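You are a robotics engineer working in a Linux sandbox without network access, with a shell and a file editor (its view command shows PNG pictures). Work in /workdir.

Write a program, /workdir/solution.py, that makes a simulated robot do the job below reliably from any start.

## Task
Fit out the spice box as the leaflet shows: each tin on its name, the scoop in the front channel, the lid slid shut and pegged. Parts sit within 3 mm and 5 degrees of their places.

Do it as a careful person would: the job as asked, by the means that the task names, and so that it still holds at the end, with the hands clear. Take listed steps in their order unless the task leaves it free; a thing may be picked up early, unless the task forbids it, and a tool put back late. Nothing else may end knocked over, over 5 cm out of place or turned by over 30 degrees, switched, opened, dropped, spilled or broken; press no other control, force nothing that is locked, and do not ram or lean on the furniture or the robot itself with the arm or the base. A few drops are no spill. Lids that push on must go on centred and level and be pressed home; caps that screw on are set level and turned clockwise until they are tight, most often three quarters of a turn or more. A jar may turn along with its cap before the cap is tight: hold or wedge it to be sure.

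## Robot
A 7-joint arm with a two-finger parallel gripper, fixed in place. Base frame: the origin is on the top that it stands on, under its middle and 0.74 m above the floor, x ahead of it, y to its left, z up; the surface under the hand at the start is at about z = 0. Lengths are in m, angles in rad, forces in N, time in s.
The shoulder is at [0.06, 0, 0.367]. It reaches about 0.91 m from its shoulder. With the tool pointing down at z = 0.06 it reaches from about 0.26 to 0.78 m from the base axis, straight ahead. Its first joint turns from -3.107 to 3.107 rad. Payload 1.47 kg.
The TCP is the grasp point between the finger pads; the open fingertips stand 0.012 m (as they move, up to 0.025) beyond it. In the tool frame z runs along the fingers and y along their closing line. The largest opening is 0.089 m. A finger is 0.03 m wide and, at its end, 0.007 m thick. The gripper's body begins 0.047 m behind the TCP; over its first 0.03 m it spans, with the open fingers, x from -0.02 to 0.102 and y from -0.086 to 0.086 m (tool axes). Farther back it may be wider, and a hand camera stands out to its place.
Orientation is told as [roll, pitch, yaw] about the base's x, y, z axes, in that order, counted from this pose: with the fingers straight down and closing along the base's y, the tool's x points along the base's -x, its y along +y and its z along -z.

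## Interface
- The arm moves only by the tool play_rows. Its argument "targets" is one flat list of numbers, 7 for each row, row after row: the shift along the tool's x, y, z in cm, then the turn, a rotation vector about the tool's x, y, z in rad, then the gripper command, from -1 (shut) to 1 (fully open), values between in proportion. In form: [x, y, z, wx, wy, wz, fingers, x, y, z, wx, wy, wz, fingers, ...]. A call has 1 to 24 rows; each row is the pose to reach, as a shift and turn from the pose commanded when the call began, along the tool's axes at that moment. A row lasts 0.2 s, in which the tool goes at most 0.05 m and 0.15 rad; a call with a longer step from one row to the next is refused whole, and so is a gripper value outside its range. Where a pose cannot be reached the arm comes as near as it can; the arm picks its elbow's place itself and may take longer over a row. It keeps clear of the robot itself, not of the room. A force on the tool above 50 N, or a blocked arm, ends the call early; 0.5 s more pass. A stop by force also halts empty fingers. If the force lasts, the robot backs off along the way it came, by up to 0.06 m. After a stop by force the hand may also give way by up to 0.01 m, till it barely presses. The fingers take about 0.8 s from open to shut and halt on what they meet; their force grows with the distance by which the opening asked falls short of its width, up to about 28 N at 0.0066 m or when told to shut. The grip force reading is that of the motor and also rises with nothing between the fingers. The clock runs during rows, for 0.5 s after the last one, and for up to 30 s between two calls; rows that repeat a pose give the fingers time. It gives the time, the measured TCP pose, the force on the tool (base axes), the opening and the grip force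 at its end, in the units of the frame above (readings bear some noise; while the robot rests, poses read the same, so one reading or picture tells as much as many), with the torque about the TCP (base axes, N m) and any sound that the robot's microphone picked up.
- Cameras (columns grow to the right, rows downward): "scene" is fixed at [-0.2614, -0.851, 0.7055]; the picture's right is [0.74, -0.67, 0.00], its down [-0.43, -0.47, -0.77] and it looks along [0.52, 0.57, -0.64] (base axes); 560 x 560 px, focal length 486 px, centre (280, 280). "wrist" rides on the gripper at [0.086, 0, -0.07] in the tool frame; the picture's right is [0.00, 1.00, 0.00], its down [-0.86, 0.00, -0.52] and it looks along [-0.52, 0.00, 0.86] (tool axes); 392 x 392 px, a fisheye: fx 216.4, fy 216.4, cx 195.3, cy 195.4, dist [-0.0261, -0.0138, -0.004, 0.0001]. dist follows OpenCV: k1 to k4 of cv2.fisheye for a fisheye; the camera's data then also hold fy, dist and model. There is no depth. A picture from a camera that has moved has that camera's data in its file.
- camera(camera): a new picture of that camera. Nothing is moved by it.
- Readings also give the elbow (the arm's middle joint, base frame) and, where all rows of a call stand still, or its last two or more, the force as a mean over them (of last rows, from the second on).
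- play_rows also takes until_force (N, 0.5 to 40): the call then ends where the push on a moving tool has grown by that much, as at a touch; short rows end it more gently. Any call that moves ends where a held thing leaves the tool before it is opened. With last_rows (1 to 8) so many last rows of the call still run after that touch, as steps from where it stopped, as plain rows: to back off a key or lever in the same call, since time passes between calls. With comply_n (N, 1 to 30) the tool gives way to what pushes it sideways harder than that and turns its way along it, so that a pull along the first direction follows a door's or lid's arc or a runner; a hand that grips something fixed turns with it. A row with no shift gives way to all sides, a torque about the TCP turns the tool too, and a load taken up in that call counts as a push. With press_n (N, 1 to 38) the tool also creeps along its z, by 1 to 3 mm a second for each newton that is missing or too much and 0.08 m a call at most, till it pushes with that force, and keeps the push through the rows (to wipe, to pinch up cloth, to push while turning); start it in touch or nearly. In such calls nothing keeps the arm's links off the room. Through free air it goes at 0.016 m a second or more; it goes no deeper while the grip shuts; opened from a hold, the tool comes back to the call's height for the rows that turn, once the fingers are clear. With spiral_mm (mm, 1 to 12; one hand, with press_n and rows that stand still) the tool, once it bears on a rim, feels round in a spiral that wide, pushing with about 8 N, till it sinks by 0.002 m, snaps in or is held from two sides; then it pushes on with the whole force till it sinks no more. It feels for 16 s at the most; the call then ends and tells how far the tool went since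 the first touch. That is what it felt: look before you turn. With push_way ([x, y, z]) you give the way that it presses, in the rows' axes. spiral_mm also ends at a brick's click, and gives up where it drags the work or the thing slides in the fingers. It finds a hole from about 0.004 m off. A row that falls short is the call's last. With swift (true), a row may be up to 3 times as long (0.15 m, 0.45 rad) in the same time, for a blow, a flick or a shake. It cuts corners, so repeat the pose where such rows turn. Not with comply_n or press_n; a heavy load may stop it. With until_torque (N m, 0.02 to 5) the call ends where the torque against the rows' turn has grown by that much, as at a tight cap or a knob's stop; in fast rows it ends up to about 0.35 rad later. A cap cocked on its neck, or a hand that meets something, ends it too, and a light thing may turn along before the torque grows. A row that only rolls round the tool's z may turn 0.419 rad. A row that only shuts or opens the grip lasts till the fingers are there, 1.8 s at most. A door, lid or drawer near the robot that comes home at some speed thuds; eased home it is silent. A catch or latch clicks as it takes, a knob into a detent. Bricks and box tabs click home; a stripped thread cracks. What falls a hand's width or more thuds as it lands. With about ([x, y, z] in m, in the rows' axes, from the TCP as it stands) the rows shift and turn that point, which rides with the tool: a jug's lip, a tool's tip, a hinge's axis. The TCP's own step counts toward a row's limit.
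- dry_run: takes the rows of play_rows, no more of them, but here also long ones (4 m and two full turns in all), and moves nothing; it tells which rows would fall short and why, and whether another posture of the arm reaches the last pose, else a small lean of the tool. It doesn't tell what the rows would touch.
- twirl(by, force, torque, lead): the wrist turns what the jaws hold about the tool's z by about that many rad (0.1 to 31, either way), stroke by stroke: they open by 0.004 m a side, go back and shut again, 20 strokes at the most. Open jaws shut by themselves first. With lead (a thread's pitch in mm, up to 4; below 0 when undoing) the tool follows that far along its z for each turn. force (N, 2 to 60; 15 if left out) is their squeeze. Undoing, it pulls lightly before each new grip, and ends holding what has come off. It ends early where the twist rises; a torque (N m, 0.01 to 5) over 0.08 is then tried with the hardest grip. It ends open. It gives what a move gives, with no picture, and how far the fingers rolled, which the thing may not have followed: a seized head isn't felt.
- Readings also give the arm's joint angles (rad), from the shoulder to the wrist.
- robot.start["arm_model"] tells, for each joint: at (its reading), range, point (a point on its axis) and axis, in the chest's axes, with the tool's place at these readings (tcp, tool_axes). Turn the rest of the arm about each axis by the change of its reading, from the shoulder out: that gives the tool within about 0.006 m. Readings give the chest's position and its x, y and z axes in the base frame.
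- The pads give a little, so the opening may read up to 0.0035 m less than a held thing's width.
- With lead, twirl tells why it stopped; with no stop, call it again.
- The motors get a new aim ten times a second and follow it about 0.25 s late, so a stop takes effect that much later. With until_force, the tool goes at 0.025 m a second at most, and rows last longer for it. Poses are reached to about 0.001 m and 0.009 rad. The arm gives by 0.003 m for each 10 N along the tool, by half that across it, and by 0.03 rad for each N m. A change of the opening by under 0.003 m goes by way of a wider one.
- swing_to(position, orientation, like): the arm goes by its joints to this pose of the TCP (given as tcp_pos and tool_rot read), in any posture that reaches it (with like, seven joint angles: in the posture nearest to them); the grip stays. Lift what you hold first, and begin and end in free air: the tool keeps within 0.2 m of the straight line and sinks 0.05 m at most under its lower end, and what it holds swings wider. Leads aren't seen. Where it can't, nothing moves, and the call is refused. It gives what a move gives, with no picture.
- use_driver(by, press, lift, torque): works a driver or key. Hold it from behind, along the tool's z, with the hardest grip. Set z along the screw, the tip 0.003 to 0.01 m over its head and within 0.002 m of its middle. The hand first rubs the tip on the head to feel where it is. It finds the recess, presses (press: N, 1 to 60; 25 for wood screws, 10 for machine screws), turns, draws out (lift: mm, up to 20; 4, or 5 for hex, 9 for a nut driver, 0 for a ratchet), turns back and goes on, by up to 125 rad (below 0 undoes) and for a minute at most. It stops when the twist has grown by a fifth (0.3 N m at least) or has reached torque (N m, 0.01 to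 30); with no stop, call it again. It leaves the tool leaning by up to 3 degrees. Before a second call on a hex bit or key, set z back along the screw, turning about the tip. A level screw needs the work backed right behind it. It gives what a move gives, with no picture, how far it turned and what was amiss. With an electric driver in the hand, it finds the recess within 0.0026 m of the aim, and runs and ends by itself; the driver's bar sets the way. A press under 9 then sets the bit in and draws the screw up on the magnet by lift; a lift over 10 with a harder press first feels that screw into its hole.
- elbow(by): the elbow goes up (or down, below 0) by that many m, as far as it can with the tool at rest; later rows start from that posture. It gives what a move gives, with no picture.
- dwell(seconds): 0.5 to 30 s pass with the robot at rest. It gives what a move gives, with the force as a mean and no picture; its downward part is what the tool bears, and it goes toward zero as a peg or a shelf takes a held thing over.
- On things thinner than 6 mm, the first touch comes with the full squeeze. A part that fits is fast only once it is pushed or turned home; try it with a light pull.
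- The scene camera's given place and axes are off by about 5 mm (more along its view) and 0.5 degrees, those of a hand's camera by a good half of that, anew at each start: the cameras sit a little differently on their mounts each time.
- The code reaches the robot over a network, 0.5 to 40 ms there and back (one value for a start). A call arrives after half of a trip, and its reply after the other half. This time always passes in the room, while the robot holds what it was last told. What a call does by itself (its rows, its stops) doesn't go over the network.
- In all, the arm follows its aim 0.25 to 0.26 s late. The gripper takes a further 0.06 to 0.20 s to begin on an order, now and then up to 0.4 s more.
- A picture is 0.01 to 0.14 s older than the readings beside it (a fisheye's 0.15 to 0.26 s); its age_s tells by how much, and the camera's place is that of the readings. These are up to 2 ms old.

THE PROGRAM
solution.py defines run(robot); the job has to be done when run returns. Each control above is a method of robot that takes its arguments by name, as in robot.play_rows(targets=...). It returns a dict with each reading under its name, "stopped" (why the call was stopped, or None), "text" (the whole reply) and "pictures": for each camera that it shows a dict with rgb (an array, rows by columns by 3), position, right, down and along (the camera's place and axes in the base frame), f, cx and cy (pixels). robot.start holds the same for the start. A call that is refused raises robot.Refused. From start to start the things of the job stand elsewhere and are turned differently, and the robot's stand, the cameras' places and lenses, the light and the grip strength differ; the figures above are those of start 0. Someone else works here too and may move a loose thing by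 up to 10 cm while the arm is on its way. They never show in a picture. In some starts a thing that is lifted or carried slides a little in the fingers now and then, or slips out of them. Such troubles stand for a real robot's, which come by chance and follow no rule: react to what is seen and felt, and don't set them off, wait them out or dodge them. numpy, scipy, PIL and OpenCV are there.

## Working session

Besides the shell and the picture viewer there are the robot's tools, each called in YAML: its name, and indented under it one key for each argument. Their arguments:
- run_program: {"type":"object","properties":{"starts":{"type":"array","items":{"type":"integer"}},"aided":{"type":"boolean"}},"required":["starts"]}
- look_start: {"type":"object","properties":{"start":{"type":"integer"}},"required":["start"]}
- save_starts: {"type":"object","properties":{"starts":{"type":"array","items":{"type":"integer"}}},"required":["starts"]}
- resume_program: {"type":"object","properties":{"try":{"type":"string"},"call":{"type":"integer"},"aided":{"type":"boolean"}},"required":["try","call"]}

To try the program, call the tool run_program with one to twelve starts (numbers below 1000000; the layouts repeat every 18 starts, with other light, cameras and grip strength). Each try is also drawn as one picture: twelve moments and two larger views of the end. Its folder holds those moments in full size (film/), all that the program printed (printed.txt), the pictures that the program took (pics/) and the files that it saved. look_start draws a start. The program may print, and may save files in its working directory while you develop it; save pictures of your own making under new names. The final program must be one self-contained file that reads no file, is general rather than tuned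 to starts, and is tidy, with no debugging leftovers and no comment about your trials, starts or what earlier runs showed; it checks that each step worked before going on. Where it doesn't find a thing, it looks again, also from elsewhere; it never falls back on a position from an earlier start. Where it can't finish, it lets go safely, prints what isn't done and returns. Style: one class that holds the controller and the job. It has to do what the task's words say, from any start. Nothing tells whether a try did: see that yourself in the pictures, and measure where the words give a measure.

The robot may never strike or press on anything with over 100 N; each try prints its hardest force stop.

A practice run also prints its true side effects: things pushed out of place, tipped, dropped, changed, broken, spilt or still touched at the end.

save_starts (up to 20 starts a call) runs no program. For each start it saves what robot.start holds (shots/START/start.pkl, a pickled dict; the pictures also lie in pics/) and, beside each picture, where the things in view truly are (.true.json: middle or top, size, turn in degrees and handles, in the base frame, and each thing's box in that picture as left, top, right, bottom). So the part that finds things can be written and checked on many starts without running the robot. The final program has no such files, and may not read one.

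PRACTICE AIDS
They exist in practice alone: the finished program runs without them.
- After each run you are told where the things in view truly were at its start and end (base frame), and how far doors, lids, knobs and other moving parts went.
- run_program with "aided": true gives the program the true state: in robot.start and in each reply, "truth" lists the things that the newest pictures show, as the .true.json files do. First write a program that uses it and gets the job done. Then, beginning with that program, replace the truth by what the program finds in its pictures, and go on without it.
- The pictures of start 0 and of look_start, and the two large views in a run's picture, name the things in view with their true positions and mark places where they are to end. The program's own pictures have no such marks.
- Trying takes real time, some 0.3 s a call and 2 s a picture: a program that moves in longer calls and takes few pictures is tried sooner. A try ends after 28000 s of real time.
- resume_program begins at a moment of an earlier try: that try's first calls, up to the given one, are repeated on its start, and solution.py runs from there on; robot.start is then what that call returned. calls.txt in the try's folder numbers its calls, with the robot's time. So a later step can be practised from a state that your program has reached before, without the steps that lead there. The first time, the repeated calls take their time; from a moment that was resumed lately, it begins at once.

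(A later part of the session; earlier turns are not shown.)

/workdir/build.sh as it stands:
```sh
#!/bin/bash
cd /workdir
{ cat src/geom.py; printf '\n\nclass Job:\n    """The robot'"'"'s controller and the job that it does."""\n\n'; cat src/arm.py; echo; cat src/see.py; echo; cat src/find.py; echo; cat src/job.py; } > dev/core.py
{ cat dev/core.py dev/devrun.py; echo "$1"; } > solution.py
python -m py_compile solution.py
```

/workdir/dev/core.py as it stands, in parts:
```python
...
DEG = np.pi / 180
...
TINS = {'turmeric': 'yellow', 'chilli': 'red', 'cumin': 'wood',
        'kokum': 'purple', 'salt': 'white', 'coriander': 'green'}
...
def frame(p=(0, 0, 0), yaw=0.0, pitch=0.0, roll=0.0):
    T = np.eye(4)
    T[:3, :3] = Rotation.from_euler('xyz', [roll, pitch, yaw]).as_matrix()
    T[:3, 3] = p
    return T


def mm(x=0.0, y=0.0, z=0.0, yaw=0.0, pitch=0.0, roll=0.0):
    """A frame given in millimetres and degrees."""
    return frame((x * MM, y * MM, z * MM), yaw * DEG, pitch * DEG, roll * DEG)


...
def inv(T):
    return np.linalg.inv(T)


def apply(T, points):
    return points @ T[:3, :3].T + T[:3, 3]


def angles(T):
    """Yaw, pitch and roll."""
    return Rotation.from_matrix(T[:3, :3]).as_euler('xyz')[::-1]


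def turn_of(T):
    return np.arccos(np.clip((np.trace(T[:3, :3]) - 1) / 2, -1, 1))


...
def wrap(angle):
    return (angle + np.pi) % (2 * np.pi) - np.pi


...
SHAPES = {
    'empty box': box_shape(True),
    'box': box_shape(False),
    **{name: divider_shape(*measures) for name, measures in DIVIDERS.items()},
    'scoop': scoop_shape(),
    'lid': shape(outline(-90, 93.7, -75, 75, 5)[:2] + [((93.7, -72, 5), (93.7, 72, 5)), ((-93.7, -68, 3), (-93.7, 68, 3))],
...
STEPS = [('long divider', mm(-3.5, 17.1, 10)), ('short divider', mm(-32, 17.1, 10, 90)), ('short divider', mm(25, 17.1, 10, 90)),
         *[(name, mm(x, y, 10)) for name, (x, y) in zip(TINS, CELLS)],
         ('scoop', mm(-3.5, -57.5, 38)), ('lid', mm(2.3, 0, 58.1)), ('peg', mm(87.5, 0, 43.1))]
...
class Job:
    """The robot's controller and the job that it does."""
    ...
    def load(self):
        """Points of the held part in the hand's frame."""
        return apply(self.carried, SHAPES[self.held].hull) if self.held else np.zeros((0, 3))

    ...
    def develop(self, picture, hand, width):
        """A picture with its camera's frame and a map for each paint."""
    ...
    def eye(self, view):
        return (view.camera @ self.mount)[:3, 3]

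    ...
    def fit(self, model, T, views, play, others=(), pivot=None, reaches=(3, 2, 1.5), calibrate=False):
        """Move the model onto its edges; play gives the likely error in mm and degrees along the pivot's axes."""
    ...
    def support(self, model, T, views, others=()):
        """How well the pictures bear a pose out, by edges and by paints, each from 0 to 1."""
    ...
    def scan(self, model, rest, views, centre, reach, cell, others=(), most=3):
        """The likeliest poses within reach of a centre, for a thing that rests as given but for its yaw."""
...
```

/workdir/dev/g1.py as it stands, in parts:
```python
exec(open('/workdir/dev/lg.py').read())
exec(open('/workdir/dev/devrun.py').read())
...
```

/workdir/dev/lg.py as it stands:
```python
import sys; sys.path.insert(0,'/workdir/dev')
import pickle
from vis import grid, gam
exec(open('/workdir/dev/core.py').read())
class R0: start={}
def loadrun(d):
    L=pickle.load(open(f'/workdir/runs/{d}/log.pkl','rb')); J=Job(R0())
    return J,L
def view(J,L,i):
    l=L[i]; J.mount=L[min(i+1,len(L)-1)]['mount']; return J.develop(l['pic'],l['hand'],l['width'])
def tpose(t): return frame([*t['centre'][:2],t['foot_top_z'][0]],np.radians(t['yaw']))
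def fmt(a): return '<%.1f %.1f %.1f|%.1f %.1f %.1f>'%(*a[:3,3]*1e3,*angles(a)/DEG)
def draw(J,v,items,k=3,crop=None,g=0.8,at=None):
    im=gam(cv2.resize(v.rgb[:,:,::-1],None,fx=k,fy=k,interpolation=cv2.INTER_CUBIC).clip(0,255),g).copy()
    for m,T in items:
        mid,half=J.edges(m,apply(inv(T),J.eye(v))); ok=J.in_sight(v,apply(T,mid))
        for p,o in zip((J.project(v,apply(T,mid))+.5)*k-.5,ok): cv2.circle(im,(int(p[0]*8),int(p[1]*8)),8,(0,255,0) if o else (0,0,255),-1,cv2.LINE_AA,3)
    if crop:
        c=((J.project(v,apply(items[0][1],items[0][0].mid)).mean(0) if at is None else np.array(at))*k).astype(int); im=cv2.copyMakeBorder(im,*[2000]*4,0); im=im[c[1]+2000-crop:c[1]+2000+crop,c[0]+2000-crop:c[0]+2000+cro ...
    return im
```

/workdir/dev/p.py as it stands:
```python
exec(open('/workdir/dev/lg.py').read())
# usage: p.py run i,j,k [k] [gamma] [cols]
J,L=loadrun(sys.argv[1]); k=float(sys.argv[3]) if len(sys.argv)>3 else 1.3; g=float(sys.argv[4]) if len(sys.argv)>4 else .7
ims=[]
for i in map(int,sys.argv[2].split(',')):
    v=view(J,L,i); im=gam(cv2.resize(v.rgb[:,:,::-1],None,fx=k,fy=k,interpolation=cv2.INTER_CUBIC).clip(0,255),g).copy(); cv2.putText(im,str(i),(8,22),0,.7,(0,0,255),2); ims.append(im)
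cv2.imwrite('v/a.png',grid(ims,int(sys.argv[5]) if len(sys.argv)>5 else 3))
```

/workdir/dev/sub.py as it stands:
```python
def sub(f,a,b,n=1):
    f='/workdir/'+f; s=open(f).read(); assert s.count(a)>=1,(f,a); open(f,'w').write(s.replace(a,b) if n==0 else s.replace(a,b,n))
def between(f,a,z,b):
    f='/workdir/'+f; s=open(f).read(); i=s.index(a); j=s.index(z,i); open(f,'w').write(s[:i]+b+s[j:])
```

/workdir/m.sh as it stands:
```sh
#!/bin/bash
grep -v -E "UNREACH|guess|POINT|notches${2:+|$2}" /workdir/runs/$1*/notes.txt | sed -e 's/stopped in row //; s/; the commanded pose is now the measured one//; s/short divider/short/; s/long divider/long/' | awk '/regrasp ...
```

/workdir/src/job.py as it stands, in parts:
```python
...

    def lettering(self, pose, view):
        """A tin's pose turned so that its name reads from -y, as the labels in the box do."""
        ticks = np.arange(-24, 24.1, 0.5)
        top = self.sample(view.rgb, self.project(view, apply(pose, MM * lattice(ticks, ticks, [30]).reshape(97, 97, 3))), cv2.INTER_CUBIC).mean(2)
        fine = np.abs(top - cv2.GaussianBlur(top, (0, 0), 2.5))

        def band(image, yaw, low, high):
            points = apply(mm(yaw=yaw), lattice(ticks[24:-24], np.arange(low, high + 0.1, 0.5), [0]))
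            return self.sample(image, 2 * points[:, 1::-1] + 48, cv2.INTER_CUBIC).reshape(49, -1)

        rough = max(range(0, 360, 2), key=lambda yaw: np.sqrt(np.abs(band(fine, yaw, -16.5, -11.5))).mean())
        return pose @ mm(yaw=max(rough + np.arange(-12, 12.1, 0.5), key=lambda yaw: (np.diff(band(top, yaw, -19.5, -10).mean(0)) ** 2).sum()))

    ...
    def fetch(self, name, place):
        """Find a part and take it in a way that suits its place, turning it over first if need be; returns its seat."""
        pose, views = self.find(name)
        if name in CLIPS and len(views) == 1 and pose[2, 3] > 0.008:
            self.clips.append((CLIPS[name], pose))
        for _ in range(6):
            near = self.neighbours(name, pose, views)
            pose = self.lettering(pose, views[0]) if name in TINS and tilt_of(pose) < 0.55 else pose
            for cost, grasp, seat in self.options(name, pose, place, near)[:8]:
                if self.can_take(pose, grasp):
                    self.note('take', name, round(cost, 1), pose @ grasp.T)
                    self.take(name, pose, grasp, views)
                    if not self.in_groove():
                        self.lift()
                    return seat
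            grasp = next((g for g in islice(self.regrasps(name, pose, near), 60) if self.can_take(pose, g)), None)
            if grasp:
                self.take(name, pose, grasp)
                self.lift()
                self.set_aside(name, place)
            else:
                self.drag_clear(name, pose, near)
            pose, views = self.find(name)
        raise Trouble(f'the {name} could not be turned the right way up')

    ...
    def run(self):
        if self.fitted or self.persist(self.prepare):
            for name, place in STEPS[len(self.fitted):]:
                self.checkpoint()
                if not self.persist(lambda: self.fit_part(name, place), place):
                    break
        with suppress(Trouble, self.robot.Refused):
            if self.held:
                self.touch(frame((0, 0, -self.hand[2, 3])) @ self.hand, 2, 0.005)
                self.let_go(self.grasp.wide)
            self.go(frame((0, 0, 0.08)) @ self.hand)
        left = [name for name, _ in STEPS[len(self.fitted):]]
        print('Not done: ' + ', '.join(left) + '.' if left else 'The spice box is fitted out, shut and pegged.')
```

```bash
cd /workdir; python - <<'E'
exec(open('/workdir/dev/sub.py').read())
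sub('src/job.py',"def lettering(self, pose, view):","def lettering(self, name, pose, view):")
sub('src/job.py',"self.lettering(pose, views[0])","self.lettering(name, pose, views[0])")
sub('src/job.py',"""        fine = np.abs(top - cv2.GaussianBlur(top, (0, 0), 2.5))
""","""        fine = np.abs(top - cv2.GaussianBlur(top, (0, 0), 2.5))
        ink = cv2.morphologyEx(top, cv2.MORPH_BLACKHAT if TINS[name] in ('white', 'yellow') else cv2.MORPH_TOPHAT,
                               cv2.getStructuringElement(cv2.MORPH_ELLIPSE, (11, 11)))
""")
sub('src/job.py',"band(top, yaw, -19.5, -10)","band(ink, yaw, -19.5, -9)")
E
./build.sh "GIVE_UP=6"; cat > /tmp/t3.py <<'E'
exec(open('/workdir/dev/lg.py').read())
D=pickle.load(open('/tmp/D.pkl','rb')); J=Job(R0()); E=[]
for name,mount,v,T in D:
    J.mount=mount; E.append((name,round(wrap(angles(inv(T)@J.lettering(name,T,v))[0])/DEG,1)))
print(np.std([e for n,e in E]),[x for x in E if abs(x[1])>1.6])
E
python /tmp/t3.py
cat > dev/fin.py <<'E'
# final truth of each part in the true box frame, from the last pictures that showed it
exec(open('/workdir/dev/lg.py').read())
import glob,re
for d in sorted(glob.glob(f'/workdir/runs/{sys.argv[1]}_*'),key=lambda d:int(d.split('start')[-1])):
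    L=pickle.load(open(d+'/log.pkl','rb')); last={}
    for l in L:
        T={t['name']:t for t in l['truth'] or []}
        if 'spice box' not in T: continue
        b=T['spice box']; B=frame([*b['centre'][:2],0],np.radians(b['yaw']))
        if turn_of(inv(B)@l['box'] if l['box'] is not None else np.eye(4))>2: B=B@mm(yaw=180)
        for t in l['truth']:
            for k,(n,P) in enumerate(STEPS):
                if n in t['name'] and not (n=='lid' and 'peg' in t['name']) and 'board' not in t['name'] and l['nfit']>=k and not l['held']==n:
                    e=(apply(inv(B),np.array(t['centre']))-P[:3,3])[:2]*1e3
                    if np.hypot(*e)<20:
                        y=np.degrees(np.radians(t['yaw'])-angles(B@P)[0]); per=180 if 'divider' in n else 360
                        last[k]='%s(%.0f,%.0f|%.0f%s)'%(n[:3],*e,(y+per/2)%per-per/2,' T%d'%t['tilt'] if t['tilt']>1 else '')
    N=open(d+'/notes.txt').read()
    print(d.split('/')[-1],'t',int(L[-1]['t']),' '.join(last.get(k,'-') for k in range(11)).replace('-0','0'))
    for line in N.split('\n'):
        if re.search('TROUBLE|STOP|SOUND|unwound|Traceback|Error|park|hook',line): print('     ',line[:150])
E
python dev/fin.py 031 | grep -v '^   '
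```

```text
0.8126444259248328 [('salt', np.float64(-2.0)), ('salt', np.float64(2.0)), ('salt', np.float64(-2.0))]
031_start2 t 873 lon(0,0|0) - - - - - - - - - -
031_start5 t 1034 lon(0,0|0) sho(1,0|0) sho(1,-1|0) tur(1,1|4) chi(0,-1|-2) cum(0,-1|1) kok(0,2|-3) sal(1,0|-4) cor(0,-1|-3) sco(-1,-2|0) lid(1,-1|0)
031_start9 t 806 lon(0,0|0) sho(0,0|0) sho(0,0|0) tur(0,-1|4) chi(-1,0|-3) cum(-2,1|2) kok(0,-1|5) sal(0,0|-6) cor(-1,1|-1) sco(2,2|1) lid(0,0|0)
031_start16 t 952 lon(0,-1|0) sho(0,0|0) sho(0,-1|0) tur(2,0|7) chi(-1,-1|-3) cum(-1,-1|4) kok(1,0|6) sal(0,-1|-3) cor(-1,1|6) sco(-1,0|0) lid(0,0|0)
```

run_program:
  starts: [36,42,43,44,48,49,50,53]
  aided: true

```text
start 36: the program ran to its end; ended at 1269 s after 777 calls; force stops 0; side effects: none; picture: runs/038_start36/film.png
truly, at the start (base frame, m): spice box middle [0.28, -0.307, 0.035], turned -90.0 degrees; long divider middle [0.301, -0.572, 0.032], turned -90.0 degrees; short divider middle [0.361, -0.502, 0.032], turned -90.0 degrees; short divider middle [0.36, -0.642, 0.032], turned -90.0 degrees; turmeric tin middle [0.25, -0.016, 0.033], turned -70.0 degrees; chilli tin middle [0.341, -0.092, 0.033], turned -88.0 degrees; cumin tin middle [0.244, 0.066, 0.033], turned -79.0 degrees; kokum tin middle [0.335, -0.01, 0.033], turned -97.0 degrees; salt tin middle [0.248, -0.112, 0.033], turned -107.0 degrees; coriander tin middle [0.329, 0.072, 0.033], turned -106.0 degrees; spice scoop middle [0.165, -0.022, 0.022], turned -86.0 degrees; sliding lid middle [0.164, -0.547, 0.024], turned -90.0 degrees; lid peg middle [0.155, -0.681, 0.029], turned -90.0 degrees; divider board middle [0.236, -0.572, 0.016], turned -90.0 degrees; spice box leaflet middle [0.566, -0.187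, 0.133], turned -94.0 degrees
truly, at the end (base frame, m): spice box middle [0.293, -0.308, 0.035], turned -89.0 degrees; sliding lid middle [0.293, -0.311, 0.072], turned -89.0 degrees; lid peg middle [0.295, -0.396, 0.061], turned 38.0 degrees; divider board middle [0.237, -0.572, 0.016], turned -90.0 degrees; spice box leaflet middle [0.566, -0.187, 0.133], turned -94.0 degrees; tin board middle [0.26, -0.015, 0.008], turned -86.0 degrees
The spice box is fitted out, shut and pegged.
fitted 12

start 42: the program ran to its end; ended at 514 s after 257 calls; force stops 0; side effects: none; picture: runs/038_start42/film.png
truly, at the start (base frame, m): spice box middle [0.403, 0.068, 0.035], turned -141.0 degrees; long divider middle [0.289, -0.214, 0.032], turned -135.0 degrees; short divider middle [0.381, -0.207, 0.032], turned -135.0 degrees; short divider middle [0.282, -0.306, 0.032], turned -135.0 degrees; turmeric tin middle [0.633, 0.259, 0.033], turned -127.0 degrees; chilli tin middle [0.619, 0.142, 0.033], turned -145.0 degrees; cumin tin middle [0.698, 0.308, 0.033], turned -136.0 degrees; kokum tin middle [0.684, 0.191, 0.033], turned -154.0 degrees; salt tin middle [0.562, 0.193, 0.033], turned 15.0 degrees; coriander tin middle [0.772, 0.237, 0.033], turned 19.0 degrees; spice scoop middle [0.581, 0.327, 0.022], turned -143.0 degrees; sliding lid middle [0.209, -0.101, 0.024], turned -135.0 degrees; lid peg middle [0.109, -0.19, 0.029], turned -135.0 degrees
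truly, at the end (base frame, m): spice box middle [0.433, 0.05, 0.035], turned -132.0 degrees; long divider middle [0.289, -0.214, 0.032], turned -135.0 degrees; short divider middle [0.381, -0.207, 0.032], turned -135.0 degrees; short divider middle [0.283, 0.276, 0.022], turned -120.0 degrees; turmeric tin middle [0.633, 0.259, 0.033], turned -127.0 degrees; chilli tin middle [0.619, 0.142, 0.033], turned -145.0 degrees; cumin tin middle [0.698, 0.308, 0.033], turned -136.0 degrees; kokum tin middle [0.684, 0.191, 0.033], turned -154.0 degrees; salt tin middle [0.562, 0.193, 0.033], turned 15.0 degrees; coriander tin middle [0.772, 0.237, 0.033], turned 19.0 degrees; spice scoop middle [0.581, 0.327, 0.022], turned -143.0 degrees; sliding lid middle [0.209, -0.101, 0.024], turned -135.0 degrees; tin board middle [0.639, 0.251, 0.008], turned -143.0 degrees; divider board middle [0.243, -0.168, 0.016], turned -135.0 degrees; spice box leaflet middle [0.746, -0.038, 0.133], turned -136.0 degrees
Mishap: the long divider did not meet the box's wall.
Mishap: the long divider slipped out of the fingers.
Mishap: the fingers did not close on the long divider.
Mishap: the fingers did not close on the long divider.
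Mishap: the fingers did not close on the long divider.
Mishap: the fingers did not close on the long divider.
fitted 0

start 43: the program ran to its end; ended at 445 s after 310 calls; force stops 0; side effects: none; picture: runs/038_start43/film.png
truly, at the start (base frame, m): spice box middle [0.247, 0.241, 0.035], turned -91.0 degrees; long divider middle [0.355, -0.052, 0.032], turned -91.0 degrees; short divider middle [0.416, 0.017, 0.032], turned -91.0 degrees; short divider middle [0.414, -0.123, 0.032], turned -91.0 degrees; turmeric tin middle [0.281, 0.518, 0.033], turned -58.0 degrees; chilli tin middle [0.386, 0.462, 0.033], turned -76.0 degrees; cumin tin middle [0.259, 0.597, 0.033], turned -67.0 degrees; kokum tin middle [0.363, 0.541, 0.033], turned -85.0 degrees; salt tin middle [0.304, 0.439, 0.033], turned -49.0 degrees; coriander tin middle [0.34, 0.62, 0.033], turned -94.0 degrees; spice scoop middle [0.2, 0.495, 0.022], turned -74.0 degrees; sliding lid middle [0.218, -0.026, 0.024], turned -91.0 degrees; lid peg middle [0.226, -0.178, 0.017], turned 120.0 degrees; spice box leaflet middle [0.579, 0.309, 0.133], turned -89.0 degrees; divider board middle [0.29, -0.051, 0.016], turned -91.0 degrees
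truly, at the end (base frame, m): spice box middle [0.247, 0.241, 0.035], turned -91.0 degrees; long divider middle [0.355, -0.052, 0.032], turned -91.0 degrees; short divider middle [0.416, 0.017, 0.032], turned -91.0 degrees; short divider middle [0.414, -0.123, 0.032], turned -91.0 degrees; turmeric tin middle [0.281, 0.518, 0.033], turned -58.0 degrees; chilli tin middle [0.386, 0.462, 0.033], turned -76.0 degrees; cumin tin middle [0.259, 0.597, 0.033], turned -67.0 degrees; kokum tin middle [0.363, 0.541, 0.033], turned -85.0 degrees; salt tin middle [0.304, 0.439, 0.033], turned -49.0 degrees; coriander tin middle [0.34, 0.62, 0.033], turned -94.0 degrees; spice scoop middle [0.2, 0.495, 0.022], turned -74.0 degrees; sliding lid middle [0.218, -0.026, 0.024], turned -91.0 degrees; lid peg middle [0.226, -0.178, 0.017], turned 120.0 degrees; divider board middle [0.29, -0.051, 0.016], turned -91.0 degrees; tin board middle [0.291, 0.521, 0.008], turned -74.0 degrees; spice box leaflet middle [0.579, 0.309, 0.133], turned -89.0 degrees
Mishap: the box was not found.
Mishap: the box was not found.
Mishap: the box was not found.
Mishap: the box was not found.
Mishap: the box was not found.
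Mishap: the box was not found.
fitted 0

start 44: the program ran to its end; ended at 438 s after 300 calls; force stops 0; side effects: none; picture: runs/038_start44/film.png
truly, at the start (base frame, m): spice box middle [0.286, 0.236, 0.035], turned -97.0 degrees; long divider middle [0.402, -0.031, 0.032], turned -88.0 degrees; short divider middle [0.46, 0.041, 0.032], turned -88.0 degrees; short divider middle [0.464, -0.099, 0.032], turned -88.0 degrees; turmeric tin middle [0.328, 0.533, 0.033], turned -91.0 degrees; chilli tin middle [0.386, 0.43, 0.033], turned -109.0 degrees; cumin tin middle [0.352, 0.612, 0.033], turned -100.0 degrees; kokum tin middle [0.423, 0.512, 0.033], turned -50.0 degrees; salt tin middle [0.305, 0.455, 0.033], turned -82.0 degrees; coriander tin middle [0.433, 0.587, 0.033], turned -127.0 degrees; spice scoop middle [0.235, 0.552, 0.022], turned 42.0 degrees; sliding lid middle [0.264, -0.011, 0.024], turned -88.0 degrees; lid peg middle [0.26, -0.224, 0.018], turned -91.0 degrees; divider board middle [0.337, -0.033, 0.016], turned -88.0 degrees
truly, at the end (base frame, m): spice box middle [0.286, 0.236, 0.035], turned -97.0 degrees; long divider middle [0.402, -0.031, 0.032], turned -88.0 degrees; short divider middle [0.46, 0.041, 0.032], turned -88.0 degrees; short divider middle [0.464, -0.099, 0.032], turned -88.0 degrees; turmeric tin middle [0.328, 0.533, 0.033], turned -91.0 degrees; chilli tin middle [0.386, 0.43, 0.033], turned -109.0 degrees; cumin tin middle [0.352, 0.612, 0.033], turned -100.0 degrees; kokum tin middle [0.423, 0.512, 0.033], turned -50.0 degrees; salt tin middle [0.305, 0.455, 0.033], turned -82.0 degrees; coriander tin middle [0.433, 0.587, 0.033], turned -127.0 degrees; spice scoop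 middle [0.235, 0.552, 0.022], turned 42.0 degrees; sliding lid middle [0.264, -0.011, 0.024], turned -88.0 degrees; lid peg middle [0.26, -0.224, 0.018], turned -91.0 degrees; tin board middle [0.338, 0.53, 0.008], turned -107.0 degrees; spice box leaflet middle [0.612, 0.344, 0.133], turned -90.0 degrees; divider board middle [0.337, -0.033, 0.016], turned -88.0 degrees
Mishap: the box was not found.
Mishap: the box was not found.
Mishap: the box was not found.
Mishap: the box was not found.
Mishap: the box was not found.
Mishap: the box was not found.
fitted 0

start 48: the program ran to its end; ended at 795 s after 351 calls; force stops 1, the hardest at 64 N; side effects: sp cross is still touched; picture: runs/038_start48/film.png
truly, at the start (base frame, m): spice box middle [0.284, 0.235, 0.035], turned -63.0 degrees; long divider middle [0.406, -0.047, 0.032], turned -90.0 degrees; short divider middle [0.466, 0.023, 0.032], turned -90.0 degrees; short divider middle [0.466, -0.117, 0.032], turned -90.0 degrees; turmeric tin middle [0.348, 0.536, 0.033], turned -140.0 degrees; chilli tin middle [0.421, 0.457, 0.033], turned -91.0 degrees; cumin tin middle [0.333, 0.619, 0.033], turned -82.0 degrees; kokum tin middle [0.433, 0.54, 0.033], turned -154.0 degrees; salt tin middle [0.336, 0.455, 0.033], turned -64.0 degrees; coriander tin middle [0.418, 0.621, 0.033], turned -109.0 degrees; spice scoop middle [0.238, 0.542, 0.021], turned -123.0 degrees; sliding lid middle [0.269, -0.023, 0.024], turned -90.0 degrees; lid peg middle [0.261, -0.233, 0.018], turned -142.0 degrees; spice box leaflet middle [0.597, 0.418, 0.133], turned -89.0 degrees; tin board middle [0.345, 0.537, 0.008], turned -89.0 degrees; divider board middle [0.341, -0.047, 0.016],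 turned -90.0 degrees
truly, at the end (base frame, m): spice box middle [0.14, 0.36, 0.04], turned -97.0 degrees; long divider middle [0.433, 0.044, 0.02], turned -85.0 degrees; short divider middle [0.466, 0.023, 0.032], turned -90.0 degrees; short divider middle [0.153, 0.344, 0.073], turned 83.0 degrees; turmeric tin middle [0.348, 0.537, 0.033], turned -140.0 degrees; chilli tin middle [0.421, 0.457, 0.033], turned -91.0 degrees; cumin tin middle [0.333, 0.619, 0.033], turned -82.0 degrees; kokum tin middle [0.433, 0.54, 0.033], turned -154.0 degrees; salt tin middle [0.336, 0.455, 0.033], turned -64.0 degrees; coriander tin middle [0.418, 0.621, 0.033], turned -109.0 degrees; spice scoop middle [0.238, 0.542, 0.021], turned -123.0 degrees; sliding lid middle [0.269, -0.023, 0.024], turned -90.0 degrees; lid peg middle [0.261, -0.233, 0.018], turned -142.0 degrees; tin board middle [0.345, 0.538, 0.008], turned -89.0 degrees; spice box leaflet middle [0.597, 0.418, 0.133], turned -89.0 degrees
Mishap: the long divider slipped out of the fingers.
Mishap: the box is no longer in sight.
Mishap: the arm did not get to [ 0.079 -0.28   0.135]: stopped in row 10: the force on the tool passed its limit at 64 N (the readings are from after the stop); the commanded pose is now the measured one.
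Mishap: the long divider slipped out of the fingers.
Mishap: the box was not found.
Mishap: the long divider did not meet the box's wall.
fitted 0

start 49: the program ran to its end; ended at 1255 s after 870 calls; force stops 1, the hardest at 50 N; side effects: none; picture: runs/038_start49/film.png
truly, at the start (base frame, m): spice box middle [0.328, 0.28, 0.035], turned -86.0 degrees; long divider middle [0.408, 0.005, 0.032], turned -93.0 degrees; short divider middle [0.471, 0.072, 0.032], turned -93.0 degrees; short divider middle [0.464, -0.068, 0.032], turned -93.0 degrees; turmeric tin middle [0.304, 0.541, 0.033], turned -78.0 degrees; chilli tin middle [0.384, 0.435, 0.033], turned -29.0 degrees; cumin tin middle [0.31, 0.639, 0.033], turned 100.0 degrees; kokum tin middle [0.389, 0.534, 0.033], turned -105.0 degrees; salt tin middle [0.298, 0.459, 0.033], turned -69.0 degrees; coriander tin middle [0.395, 0.616, 0.033], turned -114.0 degrees; spice scoop middle [0.219, 0.547, 0.022], turned -94.0 degrees; sliding lid middle [0.272, 0.036, 0.024], turned -93.0 degrees; lid peg middle [0.258, -0.098, 0.029], turned -93.0 degrees; tin board middle [0.314, 0.54, 0.008], turned -94.0 degrees
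truly, at the end (base frame, m): spice box middle [0.328, 0.279, 0.035], turned -86.0 degrees; sliding lid middle [0.328, 0.277, 0.072], turned -86.0 degrees; lid peg middle [0.334, 0.192, 0.061], turned -16.0 degrees; divider board middle [0.344, 0.007, 0.016], turned -92.0 degrees; spice box leaflet middle [0.594, 0.441, 0.133], turned -87.0 degrees; tin board middle [0.314, 0.54, 0.008], turned -94.0 degrees
Mishap: the box was not found.
Mishap: the box was not found.
Mishap: the fingers met something on their way to the cumin.
Mishap: the peg slipped out of the fingers.
Mishap: the peg slipped out of the fingers.
The spice box is fitted out, shut and pegged.
fitted 12

start 50: the program ran to its end; ended at 1362 s after 778 calls; force stops 0; side effects: none; picture: runs/038_start50/film.png
truly, at the start (base frame, m): spice box middle [0.274, 0.238, 0.035], turned -77.0 degrees; long divider middle [0.379, -0.054, 0.032], turned -91.0 degrees; short divider middle [0.44, 0.016, 0.032], turned -91.0 degrees; short divider middle [0.438, -0.124, 0.032], turned -91.0 degrees; turmeric tin middle [0.285, 0.528, 0.033], turned -87.0 degrees; chilli tin middle [0.35, 0.43, 0.033], turned -105.0 degrees; cumin tin middle [0.303, 0.608, 0.033], turned -96.0 degrees; kokum tin middle [0.384, 0.497, 0.033], turned 148.0 degrees; salt tin middle [0.267, 0.448, 0.033], turned -78.0 degrees; coriander tin middle [0.386, 0.59, 0.033], turned -123.0 degrees; spice scoop middle [0.202, 0.547, 0.022], turned -103.0 degrees; sliding lid middle [0.261, -0.002, 0.024], turned 72.0 degrees; lid peg middle [0.212, -0.232, 0.018], turned -100.0 degrees; tin board middle [0.295, 0.526, 0.008], turned -103.0 degrees; spice box leaflet middle [0.559, 0.362, 0.133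], turned -91.0 degrees
truly, at the end (base frame, m): spice box middle [0.245, 0.376, 0.035], turned -84.0 degrees; long divider middle [0.261, 0.381, 0.032], turned -84.0 degrees; short divider middle [0.264, 0.353, 0.032], turned 6.0 degrees; short divider middle [0.258, 0.409, 0.032], turned 6.0 degrees; turmeric tin middle [0.283, 0.442, 0.033], turned -83.0 degrees; chilli tin middle [0.289, 0.382, 0.033], turned -84.0 degrees; cumin tin middle [0.296, 0.327, 0.033], turned -83.0 degrees; kokum tin middle [0.226, 0.436, 0.033], turned -84.0 degrees; salt tin middle [0.233, 0.377, 0.033], turned -84.0 degrees; coriander tin middle [0.239, 0.321, 0.033], turned -83.0 degrees; spice scoop middle [0.187, 0.372, 0.044], turned -84.0 degrees; sliding lid middle [0.006, 0.546, 0.014], turned -1.0 degrees; lid peg middle [0.212, -0.232, 0.018], turned -100.0 degrees; spice box leaflet middle [0.559, 0.362, 0.133], turned -91.0 degrees; divider board middle [0.314, -0.053, 0.016], turned -91.0 degrees
Mishap: the long divider slipped out of the fingers.
Mishap: the fingers did not close on the long divider.
Mishap: the lid is not in its place.
Mishap: the arm did not get to [0.073 0.212 0.116]: stopped in row 4: the force on the tool changed by as much as was asked; the commanded pose now lies on the row's line, as far along as the tool got.
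Mishap: there is no room to slide the lid in.
Mishap: there is no room to slide the lid in.
fitted 10

start 53: the program ran to its end; ended at 896 s after 617 calls; force stops 0; side effects: none; picture: runs/038_start53/film.png
truly, at the start (base frame, m): spice box middle [0.289, 0.208, 0.035], turned -112.0 degrees; long divider middle [0.366, -0.066, 0.032], turned -89.0 degrees; short divider middle [0.425, 0.005, 0.032], turned -89.0 degrees; short divider middle [0.427, -0.135, 0.032], turned -89.0 degrees; turmeric tin middle [0.277, 0.51, 0.033], turned -83.0 degrees; chilli tin middle [0.348, 0.415, 0.033], turned -101.0 degrees; cumin tin middle [0.29, 0.591, 0.033], turned -92.0 degrees; kokum tin middle [0.361, 0.496, 0.033], turned -110.0 degrees; salt tin middle [0.264, 0.429, 0.033], turned -74.0 degrees; coriander tin middle [0.374, 0.577, 0.033], turned -119.0 degrees; spice scoop middle [0.193, 0.523, 0.022], turned -99.0 degrees; sliding lid middle [0.229, -0.044, 0.024], turned -89.0 degrees; lid peg middle [0.199, -0.245, 0.018], turned -175.0 degrees; spice box leaflet middle [0.548, 0.364, 0.133], turned -88.0 degrees; tin board middle [0.287, 0.508, 0.008], turned -99.0 degrees
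truly, at the end (base frame, m): spice box middle [0.3, 0.209, 0.035], turned -99.0 degrees; sliding lid middle [0.299, 0.207, 0.072], turned -99.0 degrees; lid peg middle [0.286, 0.123, 0.061], turned 6.0 degrees; divider board middle [0.301, -0.067, 0.016], turned -89.0 degrees; spice box leaflet middle [0.548, 0.364, 0.133], turned -88.0 degrees; tin board middle [0.287, 0.508, 0.008], turned -99.0 degrees
The spice box is fitted out, shut and pegged.
fitted 12
```

```bash
cd /workdir; python dev/fin.py 038 2>&1 | cut -c1-230 | grep -v "box was not found"; ./m.sh 038_start42 | head -20;  ./m.sh 038_start48 | head -14
```

```text
038_start36 t 1228 lon(0,0|0) sho(0,-1|0) sho(0,0|0) tur(-1,-1|0) chi(0,-2|1) cum(0,1|1) kok(1,-2|1) sal(0,-2|0) cor(0,0|1) sco(0,0|0) lid(0,1|0)
       282 c163 v24 hook <316.8 -289.4 81.4|-160.0 -15.0 0.0> <317.0 -289.4 81.1|-160.0 -14.9 0.0>
       341 c186 v28 hook <330.3 -328.2 78.6|180.0 0.0 0.0> <330.6 -328.5 78.6|179.9 0.1 0.3>
       816 c506 v60 hook <160.4 -24.3 54.0|180.0 -36.0 0.0> <160.8 -24.0 56.6|-179.7 -36.1 -0.3> q [-0.1  0.2 -0.1  2.9 -0.1  0.6 -0. ]
       887 c534 v64 hook <160.2 -22.9 54.0|180.0 -36.0 0.0> <159.7 -23.0 53.0|-179.7 -35.8 -0.5> q [-0.2  0.2  0.1  2.9 -0.2  0.6  0. ]
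       944 c568 v68 park 0.0 0.4 <239.8 220.1 0.0|-20.0 0.0 0.0> <229.8 223.7 27.2|160.0 0.2 0.0>
038_start42 t 470 - - - - - - - - - - -
       196 c127 v25 TROUBLE the long divider did not meet the box's wall
       197 c129 v25 park 0.0 0.4 <260.0 260.0 0.0|60.0 0.0 0.0> <259.9 259.8 50.2|-120.0 -0.3 0.0>
       203 c130 v25 SOUND thud
       203 c130 v25 TROUBLE the long divider slipped out of the fingers
       204 c131 v25 STOP stopped in row 3: the held thing left the tool; the commanded pose is now the measured one <259.8 260.5 147.0|-120.1 -0.5 0.1>
       261 c153 v29 hook <303.5 109.2 85.0|180.0 0.0 0.0> <302.9 108.3 84.8|179.7 0.1 -0.1>
       328 c178 v33 TROUBLE the fingers did not close on the long divider
       388 c203 v37 TROUBLE the fingers did not close on the long divider
       451 c230 v41 TROUBLE the fingers did not close on the long divider
       514 c257 v45 TROUBLE the fingers did not close on the long divider
038_start43 t 444 - - - - - - - - - - -
038_start44 t 438 - - - - - - - - - - -
038_start48 t 780 - - - - - - - - - - -
       116 c69 v14 STOP stopped in row 8: the held thing left the tool; the commanded pose is now the measured one <394.1 -17.2 136.8|110.7 0.1 -0.1>
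       116 c69 v14 TROUBLE the long divider slipped out of the fingers
       184 c97 v18 park 5.3 10.0 <349.3 155.6 81.0|116.8 -78.0 90.0> <373.5 155.9 106.4|-63.7 57.9 0.3>
       291 c142 v24 hook <317.5 270.4 85.5|180.0 0.0 0.0> <316.6 269.3 85.1|179.9 -0.2 0.3>
       361 c167 v28 hook <421.4 280.2 70.7|-0.0 0.0 0.0> <421.1 280.5 70.8|0.0 -0.6 0.0>
       434 c194 v32 hook <367.5 269.5 97.7|-0.0 0.0 0.0> <368.4 269.5 96.9|0.0 -0.2 -0.2>
       531 c237 v40 TROUBLE the box is no longer in sight
       533 c239 v40 park 0.0 0.7 <80.0 400.0 0.0|-60.0 0.0 0.0> <79.7 400.5 49.8|-60.0 -0.1 0.0>
       544 c243 v40 park 0.0 1.1 <80.0 -280.0 0.0|20.0 0.0 0.0> <79.5 -280.2 49.8|20.0 -0.1 -0.0>
       550 c244 v40 STOP stopped in row 10: the force on the tool passed its limit at 64 N (the readings are from after the stop); the commanded pose is now
       550 c244 v40 TROUBLE the arm did not get to [ 0.079 -0.28   0.135]: stopped in row 10: the force on the tool passed its limit at 64 N (the readings a
       550 c246 v40 park 0.0 1.0 <80.0 -280.0 0.0|180.0 0.0 0.0> <80.6 -280.0 49.8|180.0 -0.1 0.0>
       555 c247 v40 STOP stopped in row 7: the held thing left the tool; the commanded pose is now the measured one <139.7 232.6 154.4|-68.5 3.3 2.9>
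       555 c247 v40 TROUBLE the long divider slipped out of the fingers
       795 c351 v63 TROUBLE the long divider did not meet the box's wall
038_start49 t 1220 lon(0,-1|1) sho(-1,-1|0) sho(-1,0|0) tur(-1,-1|0) chi(0,1|1) cum(0,1|0) kok(1,0|0) sal(0,0|0) cor(0,0|1) sco(0,2|0) lid(0,0|0)
       639 c445 v69 TROUBLE the fingers met something on their way to the cumin
       705 c472 v73 park 0.2 0.4 <580.0 140.0 0.0|-140.0 0.0 0.0> <580.3 143.9 65.5|85.0 -19.8 0.0>
      1132 c774 v110 STOP stopped in row 1: the force on the tool passed its limit at 50 N (the readings are from after the stop); the commanded pose is now
      1132 c774 v110 TROUBLE the peg slipped out of the fingers
      1132 c775 v110 STOP stopped in row 1: the held thing left the tool; the commanded pose is now the measured one <257.0 -98.3 71.8|80.2 0.4 0.0>
      1174 c808 v115 STOP stopped in row 2: the held thing left the tool; the commanded pose is now the measured one <259.6 -98.9 83.6|-160.2 -0.1 0.2>
      1174 c808 v115 TROUBLE the peg slipped out of the fingers
038_start50 t 1361 lon(0,-1|0) sho(1,-1|0) sho(0,-1|0) tur(-1,-1|1) chi(2,-1|0) cum(1,0|1) kok(-1,-1|0) sal(1,0|0) cor(1,0|1) sco(1,-1|0) -
       115 c64 v14 TROUBLE the long divider slipped out of the fingers
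       116 c65 v14 STOP stopped in row 1: the held thing left the tool; the commanded pose is now the measured one <289.3 246.0 145.5|-76.6 0.3 0.2>
       176 c88 v18 TROUBLE the fingers did not close on the long divider
       250 c121 v22 park 5.5 4.8 <206.8 153.9 81.0|-166.7 78.0 90.0> <211.5 153.0 101.2|-96.6 58.1 -23.2>
       322 c157 v24 park 0.6 1.9 <20.0 520.0 0.0|-160.0 0.0 0.0> <81.7 542.4 32.9|20.0 40.0 -0.0>
      1175 c695 v86 TROUBLE the lid is not in its place
      1280 c740 v94 TROUBLE the arm did not get to [0.073 0.212 0.116]: stopped in row 4: the force on the tool changed by as much as was asked; the command
      1281 c742 v94 park 0.0 1.1 <0.0 540.0 0.0|0.0 0.0 0.0> <2.9 543.2 42.3|-152.9 -9.5 0.1>
      1332 c765 v97 TROUBLE there is no room to slide the lid in
      1362 c778 v100 TROUBLE there is no room to slide the lid in
038_start53 t 862 lon(0,0|0) sho(-1,-1|0) sho(0,0|0) tur(1,-1|-1) chi(1,0|1) cum(-1,0|0) kok(1,0|0) sal(0,0|-1) cor(0,0|-1) sco(0,-1|0) lid(0,0|0)
 118 c76 v20 room <403.3 66.8 0.0|-128.8 0.0 0.0> <-3.5 -76.0 78.0|0.0 0.0 0.0>
 149 c100 v22 moved <401.7 65.9 0.0|-129.0 0.0 0.0>
 161 c104 v23 spot long 0.43 <295.1 -214.1 10.0|45.6 0.0 0.0>
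 161 c104 v23 spot long 0.48 <264.0 -325.3 10.0|45.6 0.0 0.0>
 161 c105 v23 take long 0.1 <264.0 -325.3 60.0|-134.4 0.0 0.0>
 166 c109 v24 spot long 0.5 <262.2 -327.1 10.0|45.0 0.0 0.0>
 180 c116 v24 grip long 0.005 <0.3 -0.0 0.2|0.4 -0.3 -0.0> False
 188 c123 v25 truth [289.6  71.5 -87.2] tilt 0 exp 0 w 5.0
 196 c127 v25 TROUBLE the long did not meet the box's wall
 197 c129 v25 park 0.0 0.4 <260.0 260.0 0.0|60.0 0.0 0.0> <259.9 259.8 50.2|-120.0 -0.3 0.0>
 203 c130 v25 SOUND thud
 203 c130 v25 TROUBLE the long slipped out of the fingers
 204 c131 v25 STOP 3: the held thing left the tool <259.8 260.5 147.0|-120.1 -0.5 0.1>
 220 c145 v29 spot long 0.28 <385.1 88.3 10.0|48.3 0.0 0.0>
 220 c145 v29 inspect long 0.46 <350.6 118.8 67.3|-128.9 -0.0 -135.9>
 261 c153 v29 hook <303.5 109.2 85.0|180.0 0.0 0.0> <302.9 108.3 84.8|179.7 0.1 -0.1>
 285 c168 v33 spot long 0.33 <411.8 78.1 10.0|48.4 0.0 0.0>
 285 c168 v33 inspect long 0.42 <407.7 79.8 61.8|46.2 -21.0 6.1>
 285 c168 v33 regrasp 0.1 <2.4 0.0 35.8|180.0 -10.0 0.0> 0.0048 0.0168 #1
 328 c178 v33 grip long 0.0 <-0.2 -0.2 0.0|-0.0 -0.5 -0.0> False
  94 c54 v13 spot long 0.97 <406.1 -47.8 10.0|90.1 0.0 0.0>
  94 c55 v13 take long 0.0 <406.1 -47.8 60.0|90.1 0.0 0.0>
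  99 c59 v14 spot long 0.83 <406.0 -47.7 10.0|90.0 0.0 0.0>
 111 c65 v14 grip long 0.0045 <0.5 -0.2 0.5|0.2 0.0 -0.1> False
 116 c69 v14 STOP 8: the held thing left the tool <394.1 -17.2 136.8|110.7 0.1 -0.1>
 116 c69 v14 TROUBLE the long slipped out of the fingers
 134 c84 v18 spot long 0.32 <398.8 -40.6 12.4|-87.2 0.0 90.0>
 134 c84 v18 inspect long 0.51 <399.6 -39.4 20.3|-86.1 -4.8 90.8>
 134 c84 v18 near lid <268.2 -24.6 10.0|90.0 0.0 0.0>
 134 c84 v18 near short <465.9 22.4 10.0|90.1 0.0 0.0>
 134 c84 v18 regrasp 6.4 <22.3 13.8 21.8|160.0 0.3 90.7> 0.0441 0.0561 #1
 181 c93 v18 grip long 0.0439 <0.4 0.2 2.0|0.0 -0.1 0.3> True
 184 c97 v18 park 5.3 10.0 <349.3 155.6 81.0|116.8 -78.0 90.0> <373.5 155.9 106.4|-63.7 57.9 0.3>
 212 c108 v18 laid <347.1 162.0 81.7|117.8 -77.8 89.0> q [ 0.2  0.5 -0.3  2.3  1.1  1.3 -2.9]
```

```bash
cd /workdir; python dev/p.py 038_start43 0,1,2,3,4,5,6,7 0.9 0.8 4
```

```text
(no output)
```

View /workdir/v/a.png

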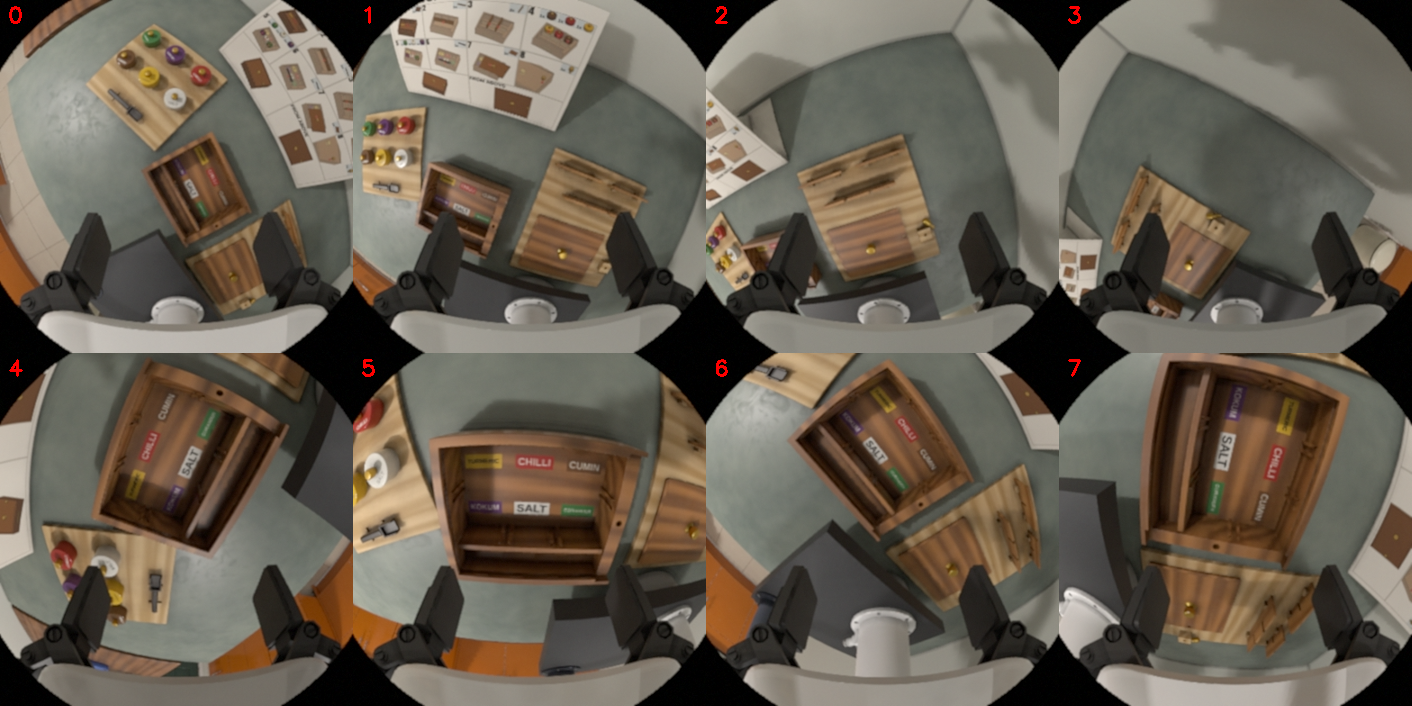

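```bash
cd /workdir; cat > /tmp/t.py <<'E'
exec(open('/workdir/dev/lg.py').read())
for run in ('038_start43','038_start44','038_start49','038_start42','038_start36'):
    J,L=loadrun(run); model=SHAPES['empty box']
    V=[J.develop(l['pic'],l['hand'],l['width']) for l in L[:9]]
    b=[t for t in L[5]['truth'] if t['name']=='spice box'][0]; print(run,b['centre'],b['yaw'])
    print(' wide',[(round(m,2),fmt(T)) for m,T in J.scan(model,np.eye(4),V[:4],(.36,0),.6,.004,most=2)])
    close=V[4:]; middle=np.array(b['centre'])
    print(' close',[(round(m,2),fmt(T)) for m,T in J.scan(model,np.eye(4),close[-1:],middle,.12,.003,most=2)])
    T=J.scan(model,np.eye(4),close[-1:],middle,.12,.003,most=1)[0][1]
    print(' paints',[round(float(J.support(model,T,[v])[1]),2) for v in close])
    T=J.fit(model,T,close,(5,5,0,0,0,3),(),reaches=(6,4,3,2,1.5,1.5),calibrate=True); print(' ',fmt(T),fmt(J.mount),J.support(model,T,close),[np.round(J.support(model,T,[v]),2).astype(float).round(2).tolist() for v in close])
E
python /tmp/t.py
```

```text
038_start43 [0.247, 0.241, 0.035] -91.0
 wide [(0.52, '<252.0 244.0 0.0|-91.4 0.0 0.0>'), (0.16, '<252.0 212.0 0.0|-88.6 0.0 0.0>')]
 close [(0.47, '<241.0 244.0 0.0|-90.5 0.0 0.0>'), (0.16, '<247.0 274.0 0.0|-92.7 0.0 0.0>')]
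 paints [0.57, 0.48, 0.38, 0.58, 0.82]
  <243.1 241.0 0.0|-90.9 0.0 0.0> <-1.2 2.3 -0.1|-0.3 0.1 0.3> (np.float32(0.4536045), np.float64(0.6793168187141418)) [[0.41, 0.78], [0.33, 0.47], [0.34, 0.56], [0.55, 0.58], [0.62, 0.88]]
038_start44 [0.286, 0.236, 0.035] -97.0
 wide [(0.46, '<292.0 240.0 0.0|-97.1 0.0 0.0>'), (0.13, '<296.0 268.0 0.0|-97.1 0.0 0.0>')]
 close [(0.4, '<280.0 239.0 0.0|-97.0 0.0 0.0>'), (0.15, '<286.0 269.0 0.0|-99.2 0.0 0.0>')]
 paints [0.51, 0.28, 0.35, 0.38, 0.63]
  <282.6 239.2 0.0|-98.1 0.0 0.0> <-2.5 -0.9 3.0|0.7 0.6 -0.2> (np.float32(0.44450432), np.float64(0.5838438272476196)) [[0.16, 0.4], [0.28, 0.57], [0.61, 0.52], [0.26, 0.5], [0.9, 0.75]]
038_start49 [0.328, 0.28, 0.035] -86.0
 wide [(0.6, '<328.0 284.0 0.0|-85.7 0.0 0.0>'), (0.16, '<328.0 252.0 0.0|-85.7 0.0 0.0>')]
 close [(0.51, '<325.0 274.0 0.0|-86.2 0.0 0.0>'), (0.15, '<328.0 244.0 0.0|-86.2 0.0 0.0>')]
 paints [0.52, 0.39, 0.55, 0.71, 0.89]
  <326.0 275.7 0.0|-86.0 0.0 0.0> <3.2 0.3 2.9|0.2 -0.7 -0.2> (np.float32(0.5979252), np.float64(0.8246992826461792)) [[0.26, 0.62], [0.26, 0.73], [0.72, 0.9], [0.77, 0.89], [0.97, 0.89]]
038_start42 [0.403, 0.068, 0.035] -141.0
 wide [(0.38, '<404.0 76.0 0.0|-140.0 0.0 0.0>'), (0.13, '<384.0 56.0 0.0|-140.0 0.0 0.0>')]
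 close [(0.38, '<400.0 65.0 0.0|-140.1 0.0 0.0>'), (0.13, '<376.0 44.0 0.0|-140.1 0.0 0.0>')]
 paints [0.39, 0.62, 0.48, 0.58, 0.76]
  <403.4 66.7 0.0|-141.0 0.0 0.0> <3.0 1.3 -9.5|0.0 0.5 -0.2> (np.float32(0.9659179), np.float64(0.8894197344779968)) [[0.99, 0.91], [0.92, 0.89], [0.99, 0.91], [0.99, 0.85], [0.92, 0.79]]
038_start36 [0.28, -0.307, 0.035] -90.0
 wide [(0.54, '<284.0 -308.0 0.0|-88.6 0.0 0.0>'), (0.14, '<280.0 -336.0 0.0|-91.4 0.0 0.0>')]
 close [(0.43, '<280.0 -310.0 0.0|-90.5 0.0 0.0>'), (0.12, '<280.0 -277.0 0.0|-88.4 0.0 0.0>')]
 paints [0.73, 0.78, 0.76, 0.8, 0.81]
  <280.9 -308.1 0.0|-89.9 0.0 0.0> <0.5 -0.4 1.2|0.3 0.1 -0.1> (np.float32(0.9519642), np.float64(0.7997159957885742)) [[0.94, 0.74], [0.88, 0.79], [1.0, 0.86], [0.99, 0.8], [0.96, 0.75]]
```

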